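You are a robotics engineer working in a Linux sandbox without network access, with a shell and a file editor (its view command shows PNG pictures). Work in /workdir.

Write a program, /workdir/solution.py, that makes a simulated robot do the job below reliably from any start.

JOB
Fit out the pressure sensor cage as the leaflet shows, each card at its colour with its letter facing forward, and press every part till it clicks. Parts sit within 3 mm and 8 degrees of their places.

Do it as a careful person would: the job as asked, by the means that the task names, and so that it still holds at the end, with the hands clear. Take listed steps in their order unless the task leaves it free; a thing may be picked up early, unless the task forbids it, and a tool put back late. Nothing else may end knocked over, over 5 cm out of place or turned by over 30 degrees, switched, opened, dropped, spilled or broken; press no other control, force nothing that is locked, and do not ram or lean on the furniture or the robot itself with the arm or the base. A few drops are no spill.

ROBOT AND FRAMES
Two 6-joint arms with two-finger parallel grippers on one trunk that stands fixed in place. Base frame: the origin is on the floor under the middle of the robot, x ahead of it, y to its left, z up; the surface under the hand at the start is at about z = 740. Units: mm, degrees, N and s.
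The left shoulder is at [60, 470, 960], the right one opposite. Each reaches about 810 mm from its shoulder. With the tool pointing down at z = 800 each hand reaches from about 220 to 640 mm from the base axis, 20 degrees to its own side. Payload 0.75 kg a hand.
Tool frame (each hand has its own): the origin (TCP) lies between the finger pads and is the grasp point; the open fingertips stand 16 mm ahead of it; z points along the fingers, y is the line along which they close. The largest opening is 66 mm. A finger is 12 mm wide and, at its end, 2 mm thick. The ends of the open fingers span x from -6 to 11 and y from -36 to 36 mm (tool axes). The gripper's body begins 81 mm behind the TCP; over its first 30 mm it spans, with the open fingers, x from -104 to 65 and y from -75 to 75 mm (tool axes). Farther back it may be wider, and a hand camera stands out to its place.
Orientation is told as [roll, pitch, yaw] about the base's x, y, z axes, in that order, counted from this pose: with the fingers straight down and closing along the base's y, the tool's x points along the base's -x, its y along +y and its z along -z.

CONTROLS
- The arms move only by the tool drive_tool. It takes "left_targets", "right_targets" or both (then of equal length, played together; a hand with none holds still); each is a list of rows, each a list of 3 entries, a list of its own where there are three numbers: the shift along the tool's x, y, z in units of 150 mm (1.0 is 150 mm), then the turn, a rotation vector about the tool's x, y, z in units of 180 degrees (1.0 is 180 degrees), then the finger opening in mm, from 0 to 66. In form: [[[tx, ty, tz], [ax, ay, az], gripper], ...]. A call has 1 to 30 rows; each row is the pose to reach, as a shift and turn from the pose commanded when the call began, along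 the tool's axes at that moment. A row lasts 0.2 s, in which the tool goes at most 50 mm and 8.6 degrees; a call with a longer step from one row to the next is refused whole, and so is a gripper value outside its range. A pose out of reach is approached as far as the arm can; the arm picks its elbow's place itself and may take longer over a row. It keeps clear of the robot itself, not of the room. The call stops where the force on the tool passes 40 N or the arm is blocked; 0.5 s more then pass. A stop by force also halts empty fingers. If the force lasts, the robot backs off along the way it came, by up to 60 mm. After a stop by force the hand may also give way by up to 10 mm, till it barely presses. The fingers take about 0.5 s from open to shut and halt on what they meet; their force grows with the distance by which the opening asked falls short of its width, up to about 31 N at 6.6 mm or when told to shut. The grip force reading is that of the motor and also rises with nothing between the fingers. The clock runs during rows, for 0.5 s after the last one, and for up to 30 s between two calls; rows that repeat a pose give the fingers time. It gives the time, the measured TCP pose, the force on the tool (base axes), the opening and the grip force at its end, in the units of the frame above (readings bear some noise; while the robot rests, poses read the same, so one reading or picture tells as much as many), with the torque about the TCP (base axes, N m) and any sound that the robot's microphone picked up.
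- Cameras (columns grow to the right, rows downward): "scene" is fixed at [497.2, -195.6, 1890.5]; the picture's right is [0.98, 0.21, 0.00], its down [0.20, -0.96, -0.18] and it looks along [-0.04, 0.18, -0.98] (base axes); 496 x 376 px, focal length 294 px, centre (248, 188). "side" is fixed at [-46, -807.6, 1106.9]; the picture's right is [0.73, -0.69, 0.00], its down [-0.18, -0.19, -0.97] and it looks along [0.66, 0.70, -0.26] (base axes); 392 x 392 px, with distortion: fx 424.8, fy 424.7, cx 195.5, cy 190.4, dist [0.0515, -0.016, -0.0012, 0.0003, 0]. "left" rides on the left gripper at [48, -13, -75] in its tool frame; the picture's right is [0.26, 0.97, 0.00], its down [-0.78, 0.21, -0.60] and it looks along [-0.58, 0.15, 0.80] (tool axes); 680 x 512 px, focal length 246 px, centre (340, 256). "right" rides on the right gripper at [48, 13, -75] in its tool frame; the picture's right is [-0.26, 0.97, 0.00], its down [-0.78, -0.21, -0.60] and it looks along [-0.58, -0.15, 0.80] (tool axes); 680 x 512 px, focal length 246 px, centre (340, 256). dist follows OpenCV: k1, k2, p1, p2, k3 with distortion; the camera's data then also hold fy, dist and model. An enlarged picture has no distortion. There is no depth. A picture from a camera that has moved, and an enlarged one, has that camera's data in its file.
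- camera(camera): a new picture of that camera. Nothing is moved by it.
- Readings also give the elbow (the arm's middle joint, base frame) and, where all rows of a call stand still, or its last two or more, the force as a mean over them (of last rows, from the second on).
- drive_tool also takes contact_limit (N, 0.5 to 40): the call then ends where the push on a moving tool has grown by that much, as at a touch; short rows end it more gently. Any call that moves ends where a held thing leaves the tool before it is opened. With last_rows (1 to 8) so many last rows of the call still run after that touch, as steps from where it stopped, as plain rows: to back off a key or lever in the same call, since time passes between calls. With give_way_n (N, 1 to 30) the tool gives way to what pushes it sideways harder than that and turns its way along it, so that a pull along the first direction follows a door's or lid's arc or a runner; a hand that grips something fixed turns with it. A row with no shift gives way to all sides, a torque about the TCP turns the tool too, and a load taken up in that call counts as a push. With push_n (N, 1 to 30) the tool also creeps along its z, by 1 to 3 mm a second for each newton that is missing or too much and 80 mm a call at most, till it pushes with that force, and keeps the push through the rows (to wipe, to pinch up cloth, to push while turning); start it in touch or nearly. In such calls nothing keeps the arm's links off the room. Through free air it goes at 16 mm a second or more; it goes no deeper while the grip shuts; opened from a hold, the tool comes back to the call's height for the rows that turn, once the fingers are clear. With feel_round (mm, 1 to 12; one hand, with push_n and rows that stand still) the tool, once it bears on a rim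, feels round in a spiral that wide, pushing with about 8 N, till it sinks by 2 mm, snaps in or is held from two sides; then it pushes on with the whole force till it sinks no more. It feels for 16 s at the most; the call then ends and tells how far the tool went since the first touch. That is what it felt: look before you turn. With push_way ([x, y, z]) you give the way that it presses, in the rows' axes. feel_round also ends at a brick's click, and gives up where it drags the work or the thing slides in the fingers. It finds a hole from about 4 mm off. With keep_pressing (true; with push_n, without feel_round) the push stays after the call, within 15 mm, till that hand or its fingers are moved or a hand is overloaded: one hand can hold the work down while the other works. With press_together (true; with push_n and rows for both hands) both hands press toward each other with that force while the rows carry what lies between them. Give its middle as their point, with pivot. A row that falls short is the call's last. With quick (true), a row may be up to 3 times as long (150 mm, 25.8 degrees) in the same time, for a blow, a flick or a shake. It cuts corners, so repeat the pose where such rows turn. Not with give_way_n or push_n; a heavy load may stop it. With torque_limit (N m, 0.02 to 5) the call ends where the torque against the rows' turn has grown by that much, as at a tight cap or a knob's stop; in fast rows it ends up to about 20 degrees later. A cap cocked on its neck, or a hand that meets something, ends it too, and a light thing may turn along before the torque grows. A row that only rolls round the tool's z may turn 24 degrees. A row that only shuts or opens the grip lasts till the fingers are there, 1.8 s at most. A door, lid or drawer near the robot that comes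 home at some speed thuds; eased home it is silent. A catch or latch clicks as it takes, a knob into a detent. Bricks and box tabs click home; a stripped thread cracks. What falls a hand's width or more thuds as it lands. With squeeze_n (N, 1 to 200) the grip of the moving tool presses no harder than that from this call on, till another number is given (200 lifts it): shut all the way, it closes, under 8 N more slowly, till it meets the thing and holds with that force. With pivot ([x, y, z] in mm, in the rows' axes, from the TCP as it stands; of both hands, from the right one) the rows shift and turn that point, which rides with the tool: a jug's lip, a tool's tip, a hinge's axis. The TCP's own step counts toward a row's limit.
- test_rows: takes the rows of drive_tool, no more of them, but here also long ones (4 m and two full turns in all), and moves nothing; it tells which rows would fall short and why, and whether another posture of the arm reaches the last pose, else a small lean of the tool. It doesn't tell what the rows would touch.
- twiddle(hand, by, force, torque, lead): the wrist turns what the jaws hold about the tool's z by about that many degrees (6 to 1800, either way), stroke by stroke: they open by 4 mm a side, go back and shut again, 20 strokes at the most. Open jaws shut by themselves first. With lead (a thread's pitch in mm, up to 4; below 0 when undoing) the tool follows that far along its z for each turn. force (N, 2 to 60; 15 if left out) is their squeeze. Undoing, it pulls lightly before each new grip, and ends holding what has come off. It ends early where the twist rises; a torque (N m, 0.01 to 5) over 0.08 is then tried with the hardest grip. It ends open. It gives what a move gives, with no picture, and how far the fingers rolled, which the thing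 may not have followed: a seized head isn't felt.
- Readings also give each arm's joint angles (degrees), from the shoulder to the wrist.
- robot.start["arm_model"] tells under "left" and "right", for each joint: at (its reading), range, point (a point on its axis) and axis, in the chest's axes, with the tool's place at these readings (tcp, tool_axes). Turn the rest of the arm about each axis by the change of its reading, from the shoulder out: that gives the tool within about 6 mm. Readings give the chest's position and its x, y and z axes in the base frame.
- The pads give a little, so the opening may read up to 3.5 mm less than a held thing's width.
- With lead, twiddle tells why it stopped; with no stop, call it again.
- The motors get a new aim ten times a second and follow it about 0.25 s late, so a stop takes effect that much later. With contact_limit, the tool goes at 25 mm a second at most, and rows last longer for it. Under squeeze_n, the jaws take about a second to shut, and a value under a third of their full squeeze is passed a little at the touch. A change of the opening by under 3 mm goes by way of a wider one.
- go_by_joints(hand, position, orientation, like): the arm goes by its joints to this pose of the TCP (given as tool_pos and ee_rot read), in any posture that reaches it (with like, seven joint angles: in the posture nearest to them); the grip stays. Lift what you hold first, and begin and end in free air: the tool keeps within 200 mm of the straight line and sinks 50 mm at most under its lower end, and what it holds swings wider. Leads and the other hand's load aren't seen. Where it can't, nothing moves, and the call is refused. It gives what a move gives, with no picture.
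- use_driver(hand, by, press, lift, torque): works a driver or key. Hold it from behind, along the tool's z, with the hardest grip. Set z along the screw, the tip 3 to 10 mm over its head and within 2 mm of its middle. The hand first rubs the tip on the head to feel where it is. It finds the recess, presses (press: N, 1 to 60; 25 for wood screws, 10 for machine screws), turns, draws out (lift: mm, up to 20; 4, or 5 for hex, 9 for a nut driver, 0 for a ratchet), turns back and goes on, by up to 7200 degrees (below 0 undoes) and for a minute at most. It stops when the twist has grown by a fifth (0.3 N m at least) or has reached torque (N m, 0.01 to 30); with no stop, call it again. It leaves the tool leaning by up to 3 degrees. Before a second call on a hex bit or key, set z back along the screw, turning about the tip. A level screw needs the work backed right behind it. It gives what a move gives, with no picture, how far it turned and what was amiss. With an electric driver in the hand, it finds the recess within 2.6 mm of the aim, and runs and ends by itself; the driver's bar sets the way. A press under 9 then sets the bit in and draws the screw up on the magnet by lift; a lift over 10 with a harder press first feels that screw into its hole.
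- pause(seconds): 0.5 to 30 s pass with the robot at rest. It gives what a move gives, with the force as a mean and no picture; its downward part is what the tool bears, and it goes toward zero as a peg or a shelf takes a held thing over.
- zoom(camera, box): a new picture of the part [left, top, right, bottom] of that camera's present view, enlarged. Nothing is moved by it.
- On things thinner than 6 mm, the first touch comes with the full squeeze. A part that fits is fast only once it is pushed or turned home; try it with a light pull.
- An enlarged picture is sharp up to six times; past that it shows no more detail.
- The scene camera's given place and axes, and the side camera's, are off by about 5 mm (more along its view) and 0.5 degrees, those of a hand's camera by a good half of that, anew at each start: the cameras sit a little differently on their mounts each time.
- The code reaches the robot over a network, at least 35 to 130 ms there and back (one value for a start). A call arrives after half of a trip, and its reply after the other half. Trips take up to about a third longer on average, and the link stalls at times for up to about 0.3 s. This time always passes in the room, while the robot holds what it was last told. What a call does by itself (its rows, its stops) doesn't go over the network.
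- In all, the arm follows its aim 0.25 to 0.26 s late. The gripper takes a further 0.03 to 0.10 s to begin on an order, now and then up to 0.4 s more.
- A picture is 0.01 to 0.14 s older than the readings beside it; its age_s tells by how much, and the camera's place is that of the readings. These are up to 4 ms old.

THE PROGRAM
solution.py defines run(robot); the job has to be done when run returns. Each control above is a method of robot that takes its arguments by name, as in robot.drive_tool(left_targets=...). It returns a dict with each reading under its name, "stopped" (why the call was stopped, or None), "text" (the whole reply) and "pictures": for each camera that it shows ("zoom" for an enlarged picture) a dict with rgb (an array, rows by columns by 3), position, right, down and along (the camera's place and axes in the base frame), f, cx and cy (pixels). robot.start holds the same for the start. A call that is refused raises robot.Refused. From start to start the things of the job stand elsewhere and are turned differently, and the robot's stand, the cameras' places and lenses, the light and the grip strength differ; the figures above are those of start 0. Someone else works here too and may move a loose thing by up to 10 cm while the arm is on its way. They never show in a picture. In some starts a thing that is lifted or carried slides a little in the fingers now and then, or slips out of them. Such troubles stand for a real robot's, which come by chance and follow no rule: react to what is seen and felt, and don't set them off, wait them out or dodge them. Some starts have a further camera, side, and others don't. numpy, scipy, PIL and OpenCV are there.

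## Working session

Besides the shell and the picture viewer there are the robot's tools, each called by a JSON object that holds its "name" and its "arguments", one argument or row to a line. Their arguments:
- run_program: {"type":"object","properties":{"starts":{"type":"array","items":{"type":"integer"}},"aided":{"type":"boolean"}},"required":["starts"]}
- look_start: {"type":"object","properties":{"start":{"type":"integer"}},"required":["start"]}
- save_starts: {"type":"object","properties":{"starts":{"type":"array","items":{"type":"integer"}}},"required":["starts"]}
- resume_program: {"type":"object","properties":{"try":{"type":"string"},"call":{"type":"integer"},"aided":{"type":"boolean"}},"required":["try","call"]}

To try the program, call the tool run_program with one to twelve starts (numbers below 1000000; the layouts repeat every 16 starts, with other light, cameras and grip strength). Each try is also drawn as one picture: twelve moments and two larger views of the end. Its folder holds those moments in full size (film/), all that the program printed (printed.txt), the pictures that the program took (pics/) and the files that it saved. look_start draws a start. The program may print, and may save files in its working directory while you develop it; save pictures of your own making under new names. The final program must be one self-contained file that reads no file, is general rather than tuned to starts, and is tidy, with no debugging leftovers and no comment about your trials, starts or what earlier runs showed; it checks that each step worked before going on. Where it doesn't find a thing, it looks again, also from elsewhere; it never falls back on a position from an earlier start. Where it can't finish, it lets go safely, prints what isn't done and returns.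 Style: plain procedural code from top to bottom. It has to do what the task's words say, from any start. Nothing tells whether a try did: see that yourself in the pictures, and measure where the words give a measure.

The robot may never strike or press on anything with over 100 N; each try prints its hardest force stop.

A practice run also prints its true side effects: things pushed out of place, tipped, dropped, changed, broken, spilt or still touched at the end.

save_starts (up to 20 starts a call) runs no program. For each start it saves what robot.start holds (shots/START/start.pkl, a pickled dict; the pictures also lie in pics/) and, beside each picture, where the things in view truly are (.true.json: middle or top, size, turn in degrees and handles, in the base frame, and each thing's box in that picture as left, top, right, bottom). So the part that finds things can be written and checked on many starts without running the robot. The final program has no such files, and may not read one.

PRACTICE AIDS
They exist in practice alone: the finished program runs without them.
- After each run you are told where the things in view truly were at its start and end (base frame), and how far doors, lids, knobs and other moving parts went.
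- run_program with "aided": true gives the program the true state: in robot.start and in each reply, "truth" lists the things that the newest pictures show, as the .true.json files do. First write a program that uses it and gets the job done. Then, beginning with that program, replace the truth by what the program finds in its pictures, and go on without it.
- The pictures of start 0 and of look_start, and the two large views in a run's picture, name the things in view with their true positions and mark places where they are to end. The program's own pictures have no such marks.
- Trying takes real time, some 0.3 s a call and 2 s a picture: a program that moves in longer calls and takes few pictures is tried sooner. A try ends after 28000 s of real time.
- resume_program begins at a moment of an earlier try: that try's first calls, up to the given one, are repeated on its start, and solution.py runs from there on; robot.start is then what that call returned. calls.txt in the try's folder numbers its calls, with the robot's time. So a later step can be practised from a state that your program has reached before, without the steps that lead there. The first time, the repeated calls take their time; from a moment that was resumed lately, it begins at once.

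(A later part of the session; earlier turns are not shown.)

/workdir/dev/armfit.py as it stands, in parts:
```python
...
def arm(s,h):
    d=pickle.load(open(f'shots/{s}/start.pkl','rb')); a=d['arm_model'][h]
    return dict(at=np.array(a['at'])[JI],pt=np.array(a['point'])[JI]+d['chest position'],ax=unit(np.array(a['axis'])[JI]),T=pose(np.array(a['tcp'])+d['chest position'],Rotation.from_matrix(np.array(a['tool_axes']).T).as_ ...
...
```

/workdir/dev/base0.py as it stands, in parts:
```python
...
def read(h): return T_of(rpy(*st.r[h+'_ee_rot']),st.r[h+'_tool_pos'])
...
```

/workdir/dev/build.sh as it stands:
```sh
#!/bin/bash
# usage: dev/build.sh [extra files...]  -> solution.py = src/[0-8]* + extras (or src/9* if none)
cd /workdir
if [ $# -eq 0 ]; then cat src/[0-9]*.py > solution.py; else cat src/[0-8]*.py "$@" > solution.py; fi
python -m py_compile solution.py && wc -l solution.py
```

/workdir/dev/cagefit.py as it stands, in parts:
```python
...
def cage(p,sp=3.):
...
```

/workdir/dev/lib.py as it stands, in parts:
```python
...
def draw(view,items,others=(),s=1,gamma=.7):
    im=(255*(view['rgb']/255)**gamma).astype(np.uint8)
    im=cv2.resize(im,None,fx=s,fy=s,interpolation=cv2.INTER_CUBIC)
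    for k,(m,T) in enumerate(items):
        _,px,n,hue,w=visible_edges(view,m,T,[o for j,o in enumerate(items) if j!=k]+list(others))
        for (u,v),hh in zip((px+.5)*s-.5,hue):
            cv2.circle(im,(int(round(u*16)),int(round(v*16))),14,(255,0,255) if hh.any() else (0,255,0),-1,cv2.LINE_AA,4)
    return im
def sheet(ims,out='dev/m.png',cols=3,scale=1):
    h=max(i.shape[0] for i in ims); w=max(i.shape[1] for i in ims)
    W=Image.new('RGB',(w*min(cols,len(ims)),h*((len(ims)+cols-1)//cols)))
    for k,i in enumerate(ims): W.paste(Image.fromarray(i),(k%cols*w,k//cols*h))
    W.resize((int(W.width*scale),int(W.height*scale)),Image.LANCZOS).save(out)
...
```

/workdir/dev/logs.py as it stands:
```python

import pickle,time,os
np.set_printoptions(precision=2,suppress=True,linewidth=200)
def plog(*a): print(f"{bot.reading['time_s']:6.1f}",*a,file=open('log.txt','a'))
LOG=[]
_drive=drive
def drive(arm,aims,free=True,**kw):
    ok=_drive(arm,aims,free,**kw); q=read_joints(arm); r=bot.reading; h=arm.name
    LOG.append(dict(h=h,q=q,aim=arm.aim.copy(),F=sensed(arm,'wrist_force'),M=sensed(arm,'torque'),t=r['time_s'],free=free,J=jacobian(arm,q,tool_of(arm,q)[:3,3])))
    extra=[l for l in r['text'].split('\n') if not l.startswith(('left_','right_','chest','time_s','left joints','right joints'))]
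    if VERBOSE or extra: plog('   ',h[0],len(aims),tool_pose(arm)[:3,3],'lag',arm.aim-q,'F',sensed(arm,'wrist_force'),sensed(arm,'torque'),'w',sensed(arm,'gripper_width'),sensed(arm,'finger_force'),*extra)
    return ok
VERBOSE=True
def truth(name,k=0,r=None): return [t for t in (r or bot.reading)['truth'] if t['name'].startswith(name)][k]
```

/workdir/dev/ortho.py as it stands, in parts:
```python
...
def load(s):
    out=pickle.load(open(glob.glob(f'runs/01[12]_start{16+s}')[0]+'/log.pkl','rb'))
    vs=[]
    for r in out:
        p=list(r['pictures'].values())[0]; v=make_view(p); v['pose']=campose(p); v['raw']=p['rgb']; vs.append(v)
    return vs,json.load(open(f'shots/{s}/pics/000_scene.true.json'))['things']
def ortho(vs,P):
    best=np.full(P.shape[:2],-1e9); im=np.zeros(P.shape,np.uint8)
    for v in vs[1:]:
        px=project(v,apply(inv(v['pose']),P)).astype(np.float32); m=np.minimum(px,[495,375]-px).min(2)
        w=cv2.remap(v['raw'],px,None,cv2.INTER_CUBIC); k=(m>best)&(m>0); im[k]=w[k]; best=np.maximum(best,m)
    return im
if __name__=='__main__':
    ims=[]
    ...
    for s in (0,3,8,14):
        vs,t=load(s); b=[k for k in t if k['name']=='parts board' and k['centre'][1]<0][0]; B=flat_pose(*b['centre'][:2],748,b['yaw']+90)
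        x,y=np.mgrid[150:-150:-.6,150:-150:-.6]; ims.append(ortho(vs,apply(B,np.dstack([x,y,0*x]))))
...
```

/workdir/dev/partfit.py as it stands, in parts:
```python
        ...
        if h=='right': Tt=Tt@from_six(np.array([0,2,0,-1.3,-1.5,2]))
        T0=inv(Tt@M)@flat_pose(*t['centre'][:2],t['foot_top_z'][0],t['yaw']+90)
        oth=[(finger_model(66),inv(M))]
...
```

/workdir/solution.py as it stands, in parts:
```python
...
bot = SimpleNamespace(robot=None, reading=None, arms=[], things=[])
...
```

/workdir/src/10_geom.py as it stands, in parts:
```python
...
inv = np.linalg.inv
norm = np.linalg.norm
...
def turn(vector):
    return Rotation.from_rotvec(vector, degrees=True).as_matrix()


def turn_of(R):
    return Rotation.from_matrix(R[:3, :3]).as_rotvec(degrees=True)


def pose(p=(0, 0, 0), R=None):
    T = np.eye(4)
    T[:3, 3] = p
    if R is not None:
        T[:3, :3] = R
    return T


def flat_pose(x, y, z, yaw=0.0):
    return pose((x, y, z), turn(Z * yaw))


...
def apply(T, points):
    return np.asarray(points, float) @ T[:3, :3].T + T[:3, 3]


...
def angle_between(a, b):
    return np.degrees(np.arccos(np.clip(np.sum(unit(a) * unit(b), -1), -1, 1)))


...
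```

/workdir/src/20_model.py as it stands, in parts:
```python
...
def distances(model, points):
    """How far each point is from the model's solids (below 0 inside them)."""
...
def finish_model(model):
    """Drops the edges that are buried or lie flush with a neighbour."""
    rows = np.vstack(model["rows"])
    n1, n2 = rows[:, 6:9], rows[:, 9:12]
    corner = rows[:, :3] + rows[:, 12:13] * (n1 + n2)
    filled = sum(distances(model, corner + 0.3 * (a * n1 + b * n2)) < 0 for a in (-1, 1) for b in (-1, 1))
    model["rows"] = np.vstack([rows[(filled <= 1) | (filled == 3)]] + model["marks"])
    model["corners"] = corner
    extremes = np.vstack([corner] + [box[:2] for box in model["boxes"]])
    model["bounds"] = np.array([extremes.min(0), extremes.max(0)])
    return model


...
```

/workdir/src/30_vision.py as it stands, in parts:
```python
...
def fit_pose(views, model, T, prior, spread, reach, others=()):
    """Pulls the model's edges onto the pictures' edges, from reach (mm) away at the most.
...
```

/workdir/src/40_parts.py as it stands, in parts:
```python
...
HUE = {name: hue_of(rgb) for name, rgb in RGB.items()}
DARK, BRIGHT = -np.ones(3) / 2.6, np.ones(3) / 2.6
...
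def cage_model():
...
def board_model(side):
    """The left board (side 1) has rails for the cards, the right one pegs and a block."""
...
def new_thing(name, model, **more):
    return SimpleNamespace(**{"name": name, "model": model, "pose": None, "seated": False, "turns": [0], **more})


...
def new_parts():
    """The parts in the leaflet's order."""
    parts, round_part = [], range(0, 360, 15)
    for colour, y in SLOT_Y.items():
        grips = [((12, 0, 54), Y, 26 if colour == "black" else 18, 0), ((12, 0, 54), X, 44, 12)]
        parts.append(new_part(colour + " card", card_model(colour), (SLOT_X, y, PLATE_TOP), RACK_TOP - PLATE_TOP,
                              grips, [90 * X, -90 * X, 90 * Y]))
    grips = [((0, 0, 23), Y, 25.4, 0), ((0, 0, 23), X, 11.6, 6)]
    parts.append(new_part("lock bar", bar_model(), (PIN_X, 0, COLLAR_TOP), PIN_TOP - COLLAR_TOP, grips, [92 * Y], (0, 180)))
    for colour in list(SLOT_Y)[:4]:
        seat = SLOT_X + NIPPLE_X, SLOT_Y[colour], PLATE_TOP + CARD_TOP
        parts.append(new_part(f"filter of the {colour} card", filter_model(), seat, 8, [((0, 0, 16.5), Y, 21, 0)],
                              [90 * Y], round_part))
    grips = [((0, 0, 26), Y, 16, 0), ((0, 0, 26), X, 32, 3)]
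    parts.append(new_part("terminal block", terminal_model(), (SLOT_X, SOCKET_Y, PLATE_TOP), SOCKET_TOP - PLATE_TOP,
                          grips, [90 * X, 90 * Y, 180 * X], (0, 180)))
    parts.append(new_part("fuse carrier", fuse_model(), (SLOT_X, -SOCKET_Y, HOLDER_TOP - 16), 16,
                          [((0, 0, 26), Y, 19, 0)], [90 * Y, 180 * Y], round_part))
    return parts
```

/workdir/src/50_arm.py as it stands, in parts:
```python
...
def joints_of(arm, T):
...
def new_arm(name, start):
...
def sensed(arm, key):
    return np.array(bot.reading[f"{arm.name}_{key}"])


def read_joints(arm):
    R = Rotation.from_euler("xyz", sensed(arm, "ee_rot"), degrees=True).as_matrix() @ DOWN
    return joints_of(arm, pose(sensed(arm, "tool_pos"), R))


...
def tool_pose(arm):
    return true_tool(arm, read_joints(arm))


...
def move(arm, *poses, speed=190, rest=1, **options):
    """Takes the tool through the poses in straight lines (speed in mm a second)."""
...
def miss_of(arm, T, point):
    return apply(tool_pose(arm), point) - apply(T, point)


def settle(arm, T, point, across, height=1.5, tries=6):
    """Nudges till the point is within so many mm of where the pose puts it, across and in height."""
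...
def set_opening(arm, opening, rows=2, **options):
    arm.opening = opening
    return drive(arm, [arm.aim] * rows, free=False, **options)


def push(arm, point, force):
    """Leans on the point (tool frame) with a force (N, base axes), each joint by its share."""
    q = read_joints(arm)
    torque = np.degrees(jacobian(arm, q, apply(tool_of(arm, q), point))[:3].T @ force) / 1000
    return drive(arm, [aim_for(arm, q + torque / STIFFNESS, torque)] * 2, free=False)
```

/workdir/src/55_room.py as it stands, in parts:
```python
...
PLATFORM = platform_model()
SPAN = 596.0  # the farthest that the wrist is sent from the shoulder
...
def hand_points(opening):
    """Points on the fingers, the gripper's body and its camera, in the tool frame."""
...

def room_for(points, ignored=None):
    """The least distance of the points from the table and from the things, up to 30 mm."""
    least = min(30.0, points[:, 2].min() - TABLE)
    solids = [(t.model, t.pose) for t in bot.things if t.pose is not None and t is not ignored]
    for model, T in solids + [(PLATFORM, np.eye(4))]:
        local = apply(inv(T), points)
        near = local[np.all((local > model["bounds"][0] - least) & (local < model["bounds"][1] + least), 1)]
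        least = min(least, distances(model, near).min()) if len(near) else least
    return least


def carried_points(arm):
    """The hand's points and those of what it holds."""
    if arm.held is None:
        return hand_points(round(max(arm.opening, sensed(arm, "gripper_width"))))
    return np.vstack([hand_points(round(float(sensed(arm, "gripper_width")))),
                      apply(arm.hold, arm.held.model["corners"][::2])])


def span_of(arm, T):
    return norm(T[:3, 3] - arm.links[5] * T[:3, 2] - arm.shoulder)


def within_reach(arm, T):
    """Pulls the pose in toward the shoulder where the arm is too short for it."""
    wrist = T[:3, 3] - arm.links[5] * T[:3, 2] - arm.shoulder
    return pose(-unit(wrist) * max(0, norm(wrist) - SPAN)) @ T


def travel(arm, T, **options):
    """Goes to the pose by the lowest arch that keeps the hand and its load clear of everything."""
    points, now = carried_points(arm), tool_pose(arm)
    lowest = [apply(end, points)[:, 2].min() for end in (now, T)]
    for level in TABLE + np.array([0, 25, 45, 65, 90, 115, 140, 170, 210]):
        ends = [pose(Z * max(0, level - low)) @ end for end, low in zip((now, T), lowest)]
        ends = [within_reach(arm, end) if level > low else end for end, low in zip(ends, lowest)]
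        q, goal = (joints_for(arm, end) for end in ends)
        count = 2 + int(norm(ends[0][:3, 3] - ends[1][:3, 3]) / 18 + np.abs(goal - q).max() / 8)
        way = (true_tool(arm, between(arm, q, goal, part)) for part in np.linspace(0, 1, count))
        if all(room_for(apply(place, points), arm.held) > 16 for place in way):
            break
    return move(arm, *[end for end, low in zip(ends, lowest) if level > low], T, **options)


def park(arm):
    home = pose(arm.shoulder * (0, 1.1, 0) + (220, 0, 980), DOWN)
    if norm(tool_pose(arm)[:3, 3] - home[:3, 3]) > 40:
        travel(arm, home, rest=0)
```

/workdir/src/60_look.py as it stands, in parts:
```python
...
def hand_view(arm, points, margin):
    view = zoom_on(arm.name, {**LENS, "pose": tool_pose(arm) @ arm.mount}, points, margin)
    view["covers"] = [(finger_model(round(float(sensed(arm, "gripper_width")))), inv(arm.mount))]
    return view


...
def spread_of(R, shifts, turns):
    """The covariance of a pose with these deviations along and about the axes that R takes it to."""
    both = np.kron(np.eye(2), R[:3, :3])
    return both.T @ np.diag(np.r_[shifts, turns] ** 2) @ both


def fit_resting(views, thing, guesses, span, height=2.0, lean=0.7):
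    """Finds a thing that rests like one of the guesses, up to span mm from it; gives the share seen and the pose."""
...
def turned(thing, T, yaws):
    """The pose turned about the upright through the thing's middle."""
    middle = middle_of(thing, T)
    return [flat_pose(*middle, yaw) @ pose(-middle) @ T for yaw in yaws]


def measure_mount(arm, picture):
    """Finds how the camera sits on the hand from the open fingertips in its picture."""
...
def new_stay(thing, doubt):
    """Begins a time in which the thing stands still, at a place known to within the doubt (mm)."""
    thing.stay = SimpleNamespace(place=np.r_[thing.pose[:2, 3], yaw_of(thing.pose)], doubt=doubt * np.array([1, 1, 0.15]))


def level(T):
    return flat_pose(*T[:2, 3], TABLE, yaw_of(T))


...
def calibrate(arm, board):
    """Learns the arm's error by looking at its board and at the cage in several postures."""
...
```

```bash
cd /workdir && python - <<'E'
s=open('src/55_room.py').read()
old=s[s.index("def room_for"):s.index("def carried_points")]
new='''def gap_to_things(points, ignored=()):
    """The least distance of the points from the things and from the robot's stand, up to 40 mm."""
    least, low, high = 40.0, points.min(0), points.max(0)
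    solids = [(t.model, t.pose) for t in bot.things if t.pose is not None and not any(t is i for i in ignored)]
    for model, T in solids + [(PLATFORM, np.eye(4))]:
        if norm(np.clip(T[:3, 3], low, high) - T[:3, 3]) < model["radius"] + least:
            local = (points - T[:3, 3]) @ T[:3, :3]
            near = local[np.all((local > model["bounds"][0] - least) & (local < model["bounds"][1] + least), 1)]
            least = min(least, distances(model, near).min()) if len(near) else least
    return least


def room_for(points, ignored=()):
    return min(points[:, 2].min() - TABLE, gap_to_things(points, ignored))


'''
s=s.replace(old,new).replace("room_for(apply(place, points), arm.held)","room_for(apply(place, points), [arm.held])")
s=s.replace('''    return norm(T[:3, 3] - arm.links[5] * T[:3, 2] - arm.shoulder)''','''    return norm(T[..., :3, 3] - arm.links[5] * T[..., :3, 2] - arm.shoulder, axis=-1)''')
open('src/55_room.py','w').write(s)
s=open('src/20_model.py').read()
s=s.replace('''    model["bounds"] = np.array([extremes.min(0), extremes.max(0)])
''','''    model["bounds"], model["radius"] = np.array([extremes.min(0), extremes.max(0)]), norm(extremes, axis=1).max()
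''')
open('src/20_model.py','w').write(s)
s=open('src/40_parts.py').read()
s=s.replace("[((12, 0, 54), Y, 26 if colour == \"black\" else 18, 0), ((12, 0, 54), X, 44, 12)]","[((8, 0, 58), Y, 26 if colour == \"black\" else 18, 0), ((12, 0, 56), X, 44, 12)]")
open('src/40_parts.py','w').write(s)
E
cat > src/70_plan.py <<'E'


# ---------------------------------------------------------------- choosing how to hold and where to set down

SPARE = 12.0  # how much wider than a thing the fingers come at it
RELEASE = 7.0  # how much wider they open to let go of it
STOP_COST = 30.0  # for setting a part down and taking it anew


def holds_on(model, grips):
    """Every way to hold the model: the tool's poses in its frame, the widths and the costs."""
    holds = []
    for (centre, axis, width, cost), side, angle in product(grips, (1, -1), range(-180, 180, 5)):
        along = turn(axis * angle) @ -Z
        R = np.c_[np.cross(side * axis, along), side * axis, along]
        for depth, extra in ((8, 0), (5, 3), (2.5, 7)):
            T = pose(centre - R @ (3, 0, 16 - depth), R)
            if distances(model, apply(T, hand_points(round(width + 4)))).min() > 1.5:
                holds.append((T, width, cost + extra))
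    return [np.array(column) for column in zip(*holds)]


def posture_cost(arm, T):
    q = joints_of(arm, T)
    if abs(q[3]) > 150 or abs(q[5]) > 165 or not 12 < q[4] < 120 or q[2] > 150:
        return np.inf
    tilt = angle_between(T[:3, 2], -Z)
    return (0.1 * tilt + (tilt / 22) ** 2 + 25 * abs(T[2, 1]) + 2 * (q[5] / 110) ** 2 + (q[3] / 70) ** 2
            + 0.25 * max(0, span_of(arm, T) - 570))


def options_at(arm, holds, place, turns, spare, ignored):
    """For each hold on a thing at this place: the cost and the tool's pose, with the best of the thing's turns."""
    poses, widths, _ = holds
    costs, best = np.full(len(poses), np.inf), np.zeros(poses.shape)
    for spin in turns:
        tools = place @ flat_pose(0, 0, 0, spin) @ poses
        reached = np.maximum(span_of(arm, tools), span_of(arm, pose(30 * Z) @ tools)) < SPAN
        for k in np.flatnonzero(reached & (tools[:, 2, 2] < -0.4) & (np.abs(tools[:, 2, 1]) < 0.55)):
            cost = posture_cost(arm, tools[k])
            if cost < costs[k]:
                room = room_for(apply(tools[k], hand_points(round(widths[k] + spare))), ignored)
                cost += 0.25 * max(0, 8 - room) ** 2 if room > 1.5 else np.inf
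            if cost < costs[k]:
                costs[k], best[k] = cost, tools[k]
    return costs, best


def footprint(thing, T):
    return apply(T, thing.model["corners"]) * (1, 1, 0) + (TABLE + 4) * Z


def free_places(part, barred):
    """Places on the bare table where the part can wait: near each arm and between the two."""
    grid = np.mgrid[270:520:25, -450:451:25].reshape(2, -1).T
    rests = [part.rests[0], min(part.rests, key=lambda rest: angle_between(rest[2, :3], part.pose[2, :3]))]
    places = []
    for rest in rests[:1 if rests[0] is rests[1] else 2]:
        alike = len(part.turns) if abs(rest[2, 2]) > 0.9 else 1
        for wish, yaw in product(((340, 300), (340, -300), (430, 0)), np.arange(0, 360 / alike, 30)):
            for x, y in grid[np.argsort(norm(grid - wish, axis=1))[:90]]:
                T = flat_pose(x, y, TABLE, yaw) @ rest
                if gap_to_things(footprint(part, T), [part]) > 35 and not barred(part, T):
                    places.append(T)
                    break
    return places


def plan_step(part, goal, barred=None):
    """The first move on the cheapest way to the goal: the arm, the hold's number, the place and both tool poses.

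    With barred (a test of a place), the move only takes the part to a place that is not barred.
    """
    def options(place, spare):
        both = [options_at(arm, part.holds, place, part.turns, spare, [part]) for arm in bot.arms]
        return [np.concatenate(column) for column in zip(*both)]

    own = np.tile(part.holds[2], len(bot.arms))
    (taking, tools), places, ends = options(part.pose, SPARE), [goal], [options(goal, RELEASE)]
    totals = (taking + own + ends[0][0] + (np.inf if barred else 0))[None]
    if totals.min() > STOP_COST + 12:
        places += free_places(part, barred or (lambda *_: False))
        ends += [options(place, SPARE) for place in places[1:]]
        costs = np.array([end[0] for end in ends])
        steps = np.array([np.min(costs + own + row, axis=1) for row in costs]) + STOP_COST
        onward = np.r_[0, steps[1:, 0]]
        onward = np.minimum(onward, np.min(steps + onward, axis=1))
        onward = np.r_[np.inf, np.minimum(onward[1:], 999)] if barred else onward
        totals = taking + own + costs + onward[:, None]
    place, k = np.unravel_index(totals.argmin(), totals.shape)
    if not np.isfinite(totals[place, k]):
        return None
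    arm, hold = divmod(k, len(part.holds[0]))
    return SimpleNamespace(arm=bot.arms[arm], hold=part.holds[0][hold], width=part.holds[1][hold], final=place == 0,
                           start=tools[k], end=ends[place][1][k], cost=totals[place, k])
E
cat > /tmp/t.py <<'E'
import sys; sys.path.insert(0,'dev')
from lib import *
def setup(s):
    st=pickle.load(open(f'shots/{s}/start.pkl','rb')); bot.reading=st
    bot.arms=[new_arm(h,st) for h in('left','right')]
    tr=json.load(open(f'shots/{s}/pics/000_scene.true.json'))['things']
    def P(t): return flat_pose(*t['centre'][:2],t['foot_top_z'][0],t['yaw']+90)
    bot.cage=new_thing('cage',cage_model()); bot.cage.pose=flat_pose(310,0,740)
    parts=new_parts(); bot.things=[bot.cage]+parts
    for t in tr:
        if t['name']=='parts board': b=new_thing('board',board_model(np.sign(t['centre'][1]))); b.pose=P(t); bot.things.append(b)
        elif t['name']!='sensor cage':
            key=t['name'].split()[0].replace('line','filter'); p=[p for p in parts if p.name.startswith(key) and p.pose is None][0]; p.pose=P(t)
            if t['tilt']>45: p.pose=flat_pose(*t['centre'][:2],t['foot_top_z'][0],t['yaw'])@p.rests[1]
    return parts
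for s in map(int,sys.argv[1:]):
    parts=setup(s); print('layout',s)
    for p in parts:
        t=time.time(); p.holds=holds_on(p.model,p.grips); t1=time.time()-t
        for k in range(4):
            t=time.time(); st=plan_step(p,bot.cage.pose@p.seat)
            if st is None: print(p.name,'NONE',p.pose[:3,3]); break
            print(f"{p.name[:22]:22s} {len(p.holds[0])} {t1:.1f} {time.time()-t:.1f}s {st.arm.name[0]} cost {st.cost:.0f} w{st.width} ",p.pose[:3,3].round(),'tilt',angle_between(st.start[:3,2],-Z).round(),angle_between(st.end[:3,2],-Z).round(),'roll',joints_of(st.arm,st.start)[5].round(),joints_of(st.arm,st.end)[5].round(),'z',st.hold[2,3].round())
            p.pose=st.end@inv(st.hold)
            if st.final: break
        p.pose=bot.cage.pose@p.seat
E
cp /tmp/t.py dev/plantest.py; python dev/plantest.py 0 2
```

```text
layout 0
red card               748 0.2 0.5s l cost 1 w18  [589. 413. 748.] tilt 0.0 0.0 roll -6.0 -56.0 z 66.0
yellow card            748 0.2 0.5s l cost 8 w18  [590. 313. 748.] tilt 0.0 0.0 roll -16.0 -58.0 z 66.0
green card             748 0.2 0.5s l cost 8 w18  [589. 463. 748.] tilt 0.0 0.0 roll -1.0 -60.0 z 66.0
blue card              748 0.2 0.5s l cost 8 w18  [590. 363. 748.] tilt 0.0 0.0 roll -11.0 -62.0 z 66.0
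black card             736 0.1 0.5s l cost 17 w44  [590. 261. 748.] tilt 10.0 10.0 roll 75.0 30.0 z 64.0
lock bar               528 0.1 1.4s r cost 6 w25.4  [ 570. -440.  740.] tilt 10.0 10.0 roll -66.0 -107.0 z 30.0
filter of the red card 432 0.2 5.2s r cost 4 w21  [ 401. -106.  740.] tilt 10.0 10.0 roll -3.0 4.0 z 25.0
filter of the yellow c 432 0.2 4.4s r cost 3 w21  [ 637. -343.  748.] tilt 10.0 10.0 roll -8.0 2.0 z 25.0
filter of the green ca 432 0.2 5.8s r cost 0 w21  [ 475. -286.  748.] tilt 0.0 0.0 roll 27.0 0.0 z 24.0
filter of the blue car 432 0.2 5.4s r cost 0 w21  [ 486. -244.  748.] tilt 0.0 0.0 roll -7.0 -1.0 z 24.0
terminal block         864 0.1 7.9s r cost 44 w32  [ 396. -316.  740.] tilt 10.0 10.0 roll 22.0 -42.0 z 34.0
terminal block         864 0.1 2.2s l cost 8 w32  [420.   0. 740.] tilt 10.0 10.0 roll 42.0 47.0 z 34.0
fuse carrier           432 0.1 8.2s r cost 5 w19  [414. -57. 740.] tilt 0.0 0.0 roll -5.0 -36.0 z 37.0
layout 2
red card               748 0.2 0.4s l cost 1 w18  [587. 314. 748.] tilt 0.0 0.0 roll -19.0 -56.0 z 66.0
yellow card            748 0.2 0.4s l cost 13 w18  [592. 214. 748.] tilt 10.0 10.0 roll -32.0 -67.0 z 69.0
green card             748 0.2 0.5s l cost 8 w18  [584. 364. 748.] tilt 0.0 0.0 roll -14.0 -60.0 z 66.0
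blue card              748 0.2 0.5s l cost 11 w18  [589. 264. 748.] tilt 0.0 0.0 roll -24.0 -62.0 z 66.0
black card             736 0.1 0.5s l cost 37 w44  [685. 164. 748.] tilt 40.0 40.0 roll -60.0 72.0 z 64.0
lock bar               528 0.1 1.2s r cost 23 w25.4  [ 747. -362.  740.] tilt 40.0 40.0 roll -55.0 109.0 z 31.0
filter of the red card 432 0.2 5.7s r cost 6 w21  [400. -74. 740.] tilt 10.0 10.0 roll -94.0 4.0 z 25.0
filter of the yellow c 432 0.2 4.9s r cost 1 w21  [ 468. -326.  748.] tilt 5.0 5.0 roll 4.0 2.0 z 25.0
filter of the green ca 432 0.2 5.6s r cost 0 w21  [ 354. -245.  740.] tilt 0.0 0.0 roll 6.0 0.0 z 24.0
filter of the blue car 432 0.2 29.8s r cost 76 w21  [ 669. -518.  748.] tilt 15.0 15.0 roll -7.0 57.0 z 16.0
filter of the blue car 432 0.2 4.1s r cost 29 w21  [ 345. -325.  750.] tilt 40.0 50.0 roll 13.0 -117.0 z 26.0
terminal block         864 0.1 9.7s l cost 44 w16  [396.  -1. 740.] tilt 5.0 5.0 roll 115.0 -37.0 z 34.0
terminal block         864 0.1 1.2s l cost 6 w32  [345. 300. 740.] tilt 5.0 5.0 roll 69.0 41.0 z 34.0
fuse carrier           432 0.1 6.2s r cost 41 w19  [ 390. -248.  748.] tilt 35.0 55.0 roll -134.0 39.0 z 31.0
```

```bash
cd /workdir && cat > src/80_handle.py <<'E'


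# ---------------------------------------------------------------- taking, setting down and fitting


def look_at(arm, thing, span=12):
    """Corrects the pose of a resting thing from the hand's picture; tells whether it was seen there."""
    view = hand_view(arm, apply(thing.pose, thing.model["corners"]), span + 4)
    round_part = len(thing.turns) > 2 and abs(thing.pose[2, 2]) > 0.9
    guesses = turned(thing, thing.pose, (0,) if round_part else (0, -4, 4, -8, 8))
    share, T, _ = fit_resting([view], thing, guesses, span, lean=1.5)
    note("look", thing, view, T, share)
    if share > 0.55:
        thing.pose = T
    return share > 0.55


def look_at_held(arm):
    """Corrects how the part lies between the fingers; tells whether it was seen there."""
    part, tool = arm.held, tool_pose(arm)
    view = hand_view(arm, apply(tool @ arm.hold, part.model["corners"]), 8)
    prior = inv(arm.mount) @ arm.hold
    T, _, share, _ = fit_pose([view], part.model, prior, prior, spread_of(arm.hold, (3, 0.7, 3), (1.5, 5, 1.5)), 4, view["covers"])
    note("held", part, view, view["pose"] @ T, share, tool @ arm.hold)
    if share > 0.5:
        arm.hold = arm.mount @ T
    return share > 0.5


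def grip_on(arm, thing, hold, width):
    """Looks at the thing from just short of the hold, then closes the fingers on it."""
    arm.opening = width + SPARE
    travel(arm, within_reach(arm, thing.pose @ hold @ pose(-45 * Z)))
    if not look_at(arm, thing):
        return False
    goal = thing.pose @ hold
    move(arm, goal @ pose(-16 * Z), speed=90)
    settle(arm, goal @ pose(-16 * Z), 16 * Z, 1.5, 3, tries=3)
    move(arm, goal, speed=50)
    settle(arm, goal, 8 * Z, 1.2, 1.2, tries=4)
    set_opening(arm, 0, rows=4)
    return -4 < sensed(arm, "gripper_width") - width < 2


def let_go(arm, width):
    set_opening(arm, width + RELEASE)
    arm.held = None
    move(arm, within_reach(arm, tool_pose(arm) @ pose(-45 * Z)), speed=100)


def fit_in(arm, part, place, width):
    """Sets the held part into its seat (place is its pose there, in the cage's frame) and presses it home."""
    def above(height):
        return bot.cage.pose @ pose(height * Z) @ place @ inv(arm.hold)

    def height():
        return (inv(bot.cage.pose) @ tool_pose(arm) @ arm.hold)[2, 3] - place[2, 3]

    travel(arm, within_reach(arm, above(part.depth + 16)))
    look_at(arm, bot.cage)
    look_at_held(arm)
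    foot = arm.hold[:3, 3]
    for attempt in range(6):
        move(arm, above(part.depth + 3.5), speed=50)
        settle(arm, above(part.depth + 3.5), foot, 0.5, 1.5, tries=8)
        plog("  miss", miss_of(arm, above(part.depth + 3.5), foot), turn_of(above(0) @ inv(tool_pose(arm))))
        move(arm, above(part.depth - 5), speed=30, free=False)
        plog("  height", height(), "of", part.depth, miss_of(arm, above(0), foot))
        if height() < part.depth - 2.5:
            break
    move(arm, above(0), speed=40, free=False)
    plog("  height", height(), miss_of(arm, above(0), foot))
    for force in (4, 8, 12, 16, 20, 25, 30):
        push(arm, foot, -force * Z)
        plog("  pushed", force, height(), miss_of(arm, above(0), foot))
        if "click" in bot.reading["text"]:
            break
    look_at_held(arm)
    push(arm, foot, 0 * Z)
    part.pose, part.seated = bot.cage.pose @ place, True
    let_go(arm, width)
    look_at(arm, part)
E
cat >> dev/logs.py <<'E'
NOTES=[]
def note(kind,thing,view,T,share,was=None):
    was=thing.pose if was is None else was
    d=np.r_[T[:3,3]-was[:3,3],turn_of(T@inv(was))]
    NOTES.append(dict(kind=kind,name=thing.name,rgb=view['rgb'].astype(np.uint8),f=view['f'],c=view['c'],cam=view['pose'],T=T,was=was,t=bot.reading['time_s'],
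        covers=[(None,P) for m,P in view['covers']],things={t.name:t.pose for t in bot.things}))
    plog(f'#{len(NOTES)-1}',kind,thing.name,f'share {share:.2f} moved',d,'at',T[:3,3])
    pickle.dump(NOTES[-1],open(f'note{len(NOTES)-1:03d}.pkl','wb'))
def truth_survey(r):
    def P(t): return flat_pose(*t['centre'][:2],t['foot_top_z'][0],t['yaw']+90)
    for t in r['truth']:
        if t['name']=='parts board': bot.boards[int(t['centre'][1]<0)].pose=P(t)
        elif t['name']=='sensor cage': bot.cage.pose=P(t)
        else:
            key=t['name'].split()[0].replace('line','filter'); p=[p for p in bot.parts if p.name.startswith(key) and p.pose is None][0]; p.pose=P(t)
E
cat > dev/exp5.py <<'E'
def run(robot):
    bot.robot=robot; bot.reading=robot.start
    bot.arms=[new_arm(h,robot.start) for h in('left','right')]
    bot.cage=new_thing('cage',cage_model()); bot.parts=new_parts(); bot.boards=[new_thing('board',board_model(s)) for s in(1,-1)]
    bot.things=[bot.cage]+bot.parts+bot.boards
    for arm in bot.arms: plog('mount',measure_mount(arm,robot.start['pictures'][arm.name]),arm.mount[:3,3])
    for arm in bot.arms: park(arm)
    truth_survey(robot.camera(camera='scene'))
    for t in [bot.cage]+bot.boards: new_stay(t,3)
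    L,R=bot.arms
    for arm,b in zip(bot.arms,bot.boards):
        calibrate(arm,b); plog('calib',len(arm.sights),arm.error); park(arm)
    cage=bot.cage
    grips=[((x,y,28),Y,13.5,0.3*abs(y)) for y in (53.55,20.5,-12.5,-45.5) for x in (-12,)]
    holds=holds_on(cage.model,grips); goal=flat_pose(310,0,TABLE)
    best=[]
    for arm in bot.arms:
        a,ta=options_at(arm,holds,cage.pose,[0],SPARE,[]); b,tb=options_at(arm,holds,goal,[0],SPARE,bot.things)
        k=np.argmin(a+b+holds[2]); best.append(((a+b+holds[2])[k],arm,k))
    c,arm,k=min(best,key=lambda b:b[0]); H=holds[0][k]; plog('drag',c,arm.name,H[:3,3],H[:3,2])
    plog('grip',grip_on(arm,cage,H,13.5))
    H=inv(cage.pose)@tool_pose(arm)
    move(arm,goal@H,speed=70,free=False)
    cage.pose=level(tool_pose(arm)@inv(H)); let_go(arm,13.5); look_at(arm,cage,25)
    plog('truth',truth('sensor cage',0,robot.camera(camera='scene')))
    if arm is R: park(R)
    for part in bot.parts[:5]:
        part.holds=holds_on(part.model,part.grips)
        st=plan_step(part,cage.pose@part.seat); arm=st.arm
        plog('==',part.name,st.cost,st.final,st.width)
        place=inv(cage.pose)@st.end@inv(st.hold)
        if not grip_on(arm,part,st.hold,st.width): plog('no grip'); return
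        arm.held,arm.hold=part,inv(st.hold)
        move(arm,pose(20*Z)@tool_pose(arm),speed=80); part.pose=None
        fit_in(arm,part,place,st.width)
    park(L)
E
dev/build.sh dev/logs.py dev/exp5.py
```

```text
1187 solution.py
```

{"name": "run_program", "arguments": {
  "starts": [3],
  "aided": true
}}

```text
start 3: the program crashed; ended at 3 s after 1 calls; force stops 0; side effects: none; picture: runs/013_start3/film.png
truly, at the start (base frame, mm): sensor cage middle [580.0, 55.0, 766.0], turned -86.0 degrees; red sensor card middle [579.0, 426.0, 785.0], turned -88.0 degrees; yellow sensor card middle [584.0, 326.0, 785.0], turned -88.0 degrees; green sensor card middle [577.0, 476.0, 785.0], turned -88.0 degrees; blue sensor card middle [582.0, 376.0, 785.0], turned -88.0 degrees; black controller card middle [586.0, 274.0, 781.0], turned -88.0 degrees; lock bar middle [548.0, -246.0, 765.0], turned -92.0 degrees; line filter middle [462.0, -194.0, 765.0], turned -9.0 degrees; line filter middle [480.0, -245.0, 765.0], turned -76.0 degrees; line filter middle [518.0, -412.0, 750.0], turned -169.0 degrees; line filter middle [733.0, -199.0, 757.0], turned 143.0 degrees; terminal block middle [469.0, -366.0, 766.0], turned 103.0 degrees; fuse carrier middle [696.0, -352.0, 765.0], turned 31.0 degrees; parts board middle [578.0, -250.0, 753.0], turned -90.0 degrees
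truly, at the end (base frame, mm): sensor cage middle [580.0, 55.0, 766.0], turned -86.0 degrees; red sensor card middle [579.0, 426.0, 785.0], turned -88.0 degrees; yellow sensor card middle [584.0, 326.0, 785.0], turned -88.0 degrees; green sensor card middle [577.0, 476.0, 785.0], turned -88.0 degrees; blue sensor card middle [582.0, 376.0, 785.0], turned -88.0 degrees; black controller card middle [586.0, 274.0, 781.0], turned -88.0 degrees; lock bar middle [548.0, -246.0, 765.0], turned -92.0 degrees; line filter middle [462.0, -194.0, 765.0], turned -9.0 degrees; line filter middle [480.0, -245.0, 765.0], turned -76.0 degrees; line filter middle [518.0, -412.0, 750.0], turned -169.0 degrees; line filter middle [733.0, -199.0, 757.0], turned 143.0 degrees; terminal block middle [469.0, -366.0, 766.0], turned 103.0 degrees; fuse carrier middle [696.0, -352.0, 765.0], turned 31.0 degrees; parts board middle [578.0, -250.0, 753.0], turned -90.0 degrees; parts board middle [572.0, 376.0, 750.0], turned -88.0 degrees
Traceback (most recent call last):
  File "solution.py", line 1158, in run
    for arm in bot.arms: park(arm)
                         ~~~~^^^^^
  File "solution.py", line 793, in park
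    travel(arm, home, rest=0)
    ~~~~~~^^^^^^^^^^^^^^^^^^^
  File "solution.py", line 777, in travel
    points, now = carried_points(arm), tool_pose(arm)
                  ~~~~~~~~~~~~~~^^^^^
  File "solution.py", line 760, in carried_points
    return hand_points(round(max(arm.opening, sensed(arm, "gripper_width"))))
                       ~~~~~^^^^^^^^^^^^^^^^^^^^^^^^^^^^^^^^^^^^^^^^^^^^^^^^
TypeError: type numpy.ndarray doesn't define __round__ method
```

```bash
cd /workdir && python - <<'E'
import glob
for f in glob.glob('src/*.py'):
    s=open(f).read()
    s=s.replace('round(float(sensed(arm, "gripper_width")))','round(gap_of(arm))').replace('sensed(arm, "gripper_width")','gap_of(arm)')
    if f.endswith('50_arm.py'):
        s=s.replace('def read_joints','''def gap_of(arm):
    return float(sensed(arm, "gripper_width"))


def read_joints''')
    open(f,'w').write(s)
E
dev/build.sh dev/logs.py dev/exp5.py
cat > dev/notes.py <<'E'
import sys; sys.path.insert(0,'dev')
from lib import *
MODELS={p.name:p.model for p in new_parts()}; MODELS['cage']=cage_model()
def show(run,nums,cols=3,scale=1.,out='dev/m.png'):
    ims=[]
    for n in nums:
        d=pickle.load(open(f'{run}/note{n:03d}.pkl','rb')); v=dict(rgb=d['rgb'].astype(np.float32),f=d['f'],c=d['c'])
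        m=MODELS.get(d['name']) or board_model(np.sign(d['T'][1,3]))
        im=draw(v,[(m,inv(d['cam'])@d['T'])]); cv2.putText(im,f"{n} {d['kind']} {d['name']}",(5,20),0,.6,(255,255,0),2); ims.append(cv2.resize(im,(680,512)))
    sheet(ims,out,cols,scale)
if __name__=='__main__': show(glob.glob(f'runs/{sys.argv[1]}*')[0],[int(a) for a in sys.argv[4:]],int(sys.argv[2]),float(sys.argv[3]))
E
```

```text
1191 solution.py
```

{"name": "run_program", "arguments": {
  "starts": [3],
  "aided": true
}}

```text
start 3: the program crashed; ended at 6 s after 3 calls; force stops 0; side effects: none; picture: runs/014_start3/film.png
truly, at the start (base frame, mm): sensor cage middle [580.0, 55.0, 766.0], turned -86.0 degrees; red sensor card middle [579.0, 426.0, 785.0], turned -88.0 degrees; yellow sensor card middle [584.0, 326.0, 785.0], turned -88.0 degrees; green sensor card middle [577.0, 476.0, 785.0], turned -88.0 degrees; blue sensor card middle [582.0, 376.0, 785.0], turned -88.0 degrees; black controller card middle [586.0, 274.0, 781.0], turned -88.0 degrees; lock bar middle [548.0, -246.0, 765.0], turned -92.0 degrees; line filter middle [462.0, -194.0, 765.0], turned -9.0 degrees; line filter middle [480.0, -245.0, 765.0], turned -76.0 degrees; line filter middle [518.0, -412.0, 750.0], turned -169.0 degrees; line filter middle [733.0, -199.0, 757.0], turned 143.0 degrees; terminal block middle [469.0, -366.0, 766.0], turned 103.0 degrees; fuse carrier middle [696.0, -352.0, 765.0], turned 31.0 degrees; parts board middle [578.0, -250.0, 753.0], turned -90.0 degrees
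truly, at the end (base frame, mm): sensor cage middle [580.0, 55.0, 766.0], turned -86.0 degrees; red sensor card middle [579.0, 426.0, 785.0], turned -88.0 degrees; yellow sensor card middle [584.0, 326.0, 785.0], turned -88.0 degrees; green sensor card middle [577.0, 476.0, 785.0], turned -88.0 degrees; blue sensor card middle [582.0, 376.0, 785.0], turned -88.0 degrees; black controller card middle [586.0, 274.0, 781.0], turned -88.0 degrees; lock bar middle [548.0, -246.0, 765.0], turned -92.0 degrees; line filter middle [462.0, -194.0, 765.0], turned -9.0 degrees; line filter middle [480.0, -245.0, 765.0], turned -76.0 degrees; line filter middle [518.0, -412.0, 750.0], turned -169.0 degrees; line filter middle [733.0, -199.0, 757.0], turned 143.0 degrees; terminal block middle [469.0, -366.0, 766.0], turned 103.0 degrees; fuse carrier middle [696.0, -352.0, 765.0], turned 31.0 degrees; parts board middle [572.0, 376.0, 750.0], turned -88.0 degrees
Traceback (most recent call last):
  File "solution.py", line 1164, in run
    for t in [bot.cage]+bot.boards: new_stay(t,3)
                                    ~~~~~~~~^^^^^
  File "solution.py", line 905, in new_stay
    thing.stay = SimpleNamespace(place=np.r_[thing.pose[:2, 3], yaw_of(thing.pose)], doubt=doubt * np.array([1, 1, 0.15]))
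                                             ~~~~~~~~~~^^^^^^^
TypeError: 'NoneType' object is not subscriptable
```

```bash
cd /workdir && cat >> dev/logs.py <<'E'
    if bot.boards[0].pose is None: bot.boards[0].pose=bot.parts[3].pose@pose((-10,0,-8))
    plog('missing',[t.name for t in bot.things if t.pose is None])
E
dev/build.sh dev/logs.py dev/exp5.py
```

```text
1193 solution.py
```

{"name": "run_program", "arguments": {
  "starts": [3],
  "aided": true
}}

```text
start 3: the program crashed; ended at 6 s after 3 calls; force stops 0; side effects: none; picture: runs/015_start3/film.png
truly, at the start (base frame, mm): sensor cage middle [580.0, 55.0, 766.0], turned -86.0 degrees; red sensor card middle [579.0, 426.0, 785.0], turned -88.0 degrees; yellow sensor card middle [584.0, 326.0, 785.0], turned -88.0 degrees; green sensor card middle [577.0, 476.0, 785.0], turned -88.0 degrees; blue sensor card middle [582.0, 376.0, 785.0], turned -88.0 degrees; black controller card middle [586.0, 274.0, 781.0], turned -88.0 degrees; lock bar middle [548.0, -246.0, 765.0], turned -92.0 degrees; line filter middle [462.0, -194.0, 765.0], turned -9.0 degrees; line filter middle [480.0, -245.0, 765.0], turned -76.0 degrees; line filter middle [518.0, -412.0, 750.0], turned -169.0 degrees; line filter middle [733.0, -199.0, 757.0], turned 143.0 degrees; terminal block middle [469.0, -366.0, 766.0], turned 103.0 degrees; fuse carrier middle [696.0, -352.0, 765.0], turned 31.0 degrees; parts board middle [578.0, -250.0, 753.0], turned -90.0 degrees
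truly, at the end (base frame, mm): sensor cage middle [580.0, 55.0, 766.0], turned -86.0 degrees; red sensor card middle [579.0, 426.0, 785.0], turned -88.0 degrees; yellow sensor card middle [584.0, 326.0, 785.0], turned -88.0 degrees; green sensor card middle [577.0, 476.0, 785.0], turned -88.0 degrees; blue sensor card middle [582.0, 376.0, 785.0], turned -88.0 degrees; black controller card middle [586.0, 274.0, 781.0], turned -88.0 degrees; lock bar middle [548.0, -246.0, 765.0], turned -92.0 degrees; line filter middle [462.0, -194.0, 765.0], turned -9.0 degrees; line filter middle [480.0, -245.0, 765.0], turned -76.0 degrees; line filter middle [518.0, -412.0, 750.0], turned -169.0 degrees; line filter middle [733.0, -199.0, 757.0], turned 143.0 degrees; terminal block middle [469.0, -366.0, 766.0], turned 103.0 degrees; fuse carrier middle [696.0, -352.0, 765.0], turned 31.0 degrees; parts board middle [572.0, 376.0, 750.0], turned -88.0 degrees
Traceback (most recent call last):
  File "solution.py", line 1166, in run
    for t in [bot.cage]+bot.boards: new_stay(t,3)
                                    ~~~~~~~~^^^^^
  File "solution.py", line 905, in new_stay
    thing.stay = SimpleNamespace(place=np.r_[thing.pose[:2, 3], yaw_of(thing.pose)], doubt=doubt * np.array([1, 1, 0.15]))
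                                             ~~~~~~~~~~^^^^^^^
TypeError: 'NoneType' object is not subscriptable
```

```bash
cd /workdir && cat > /tmp/t.py <<'E'
import sys; sys.path.insert(0,'dev')
from ortho import *
from collections import defaultdict
D=defaultdict(list); ims=[]
for s in range(16):
    vs,t=load(s); x,y=np.mgrid[880:230:-1.5,640:-640:-1.5]; im=ortho(vs,np.dstack([x,y,0*x+755])).astype(np.float32)
    ok=im.sum(2)>0; white=np.median(im[ok],0); L=np.log(im/white*140+25)
    for k in t:
        i,j=int((880-k['centre'][0])/1.5),int((640-k['centre'][1])/1.5)
        if k['name'].startswith(('parts',)): c=np.median(im[i-60:i+60,j-60:j+60].reshape(-1,3),0)
        else:
            w=im[i-16:i+16,j-16:j+16].reshape(-1,3); l=L[i-16:i+16,j-16:j+16].reshape(-1,3); key=k['name'].split()[0]
            h={'line':BRIGHT,'black':DARK,'lock':DARK,'terminal':HUE['orange'],'fuse':HUE['purple'],'sensor':BRIGHT}.get(key); h=HUE[key] if h is None else h
            c=np.median(w[np.argsort(-l@h)[:120]],0)
        D[k['name']].append(c/white*140)
    if s in(1,5,7,10,11,14): ims.append(np.clip(im/white*140,0,255).astype(np.uint8))
    print(s,white,end=' ')
print()
for n,v in D.items(): v=np.array(v); print(f'{n:22s}',np.median(v,0).round(),v.min(0).round(),v.max(0).round())
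sheet(ims,cols=2)
E
python /tmp/t.py
```

```text
0 [152. 148. 136.] 1 [118. 115. 107.] 2 [119. 118. 107.] 3 [123. 120. 115.] 4 [126. 123. 110.] 5 [128. 117. 100.] 6 [128. 121. 109.] 7 [142. 133. 115.] 8 [129. 127. 113.] 9 [141. 134. 120.] 10 [116. 106.  96.] 11 [103. 116. 119.] 12 [127. 109.  90.] 13 [109. 107.  98.] 14 [122. 117. 108.] 15 [130. 120. 104.] 
sensor cage            [114. 121. 136.] [107. 114. 128.] [123. 131. 146.]
red sensor card        [129.  35.  32.] [113.  26.  23.] [136.  39.  37.]
yellow sensor card     [163. 136.  31.] [154. 126.  24.] [173. 146.  41.]
green sensor card      [33. 94. 52.] [23. 82. 44.] [ 37. 100.  56.]
blue sensor card       [ 33.  64. 141.] [ 20.  48. 112.] [ 38.  68. 147.]
black controller card  [20. 22. 25.] [13. 15. 13.] [34. 38. 42.]
lock bar               [26. 28. 31.] [22. 23. 24.] [37. 39. 40.]
line filter            [195. 199. 207.] [169. 172. 178.] [213. 217. 231.]
terminal block         [180.  98.  57.] [167.  84.  36.] [195. 107.  78.]
fuse carrier           [ 95.  64. 138.] [ 87.  59. 126.] [110.  85. 155.]
parts board            [ 68.  90. 117.] [54. 70. 90.] [ 77.  99. 124.]
```

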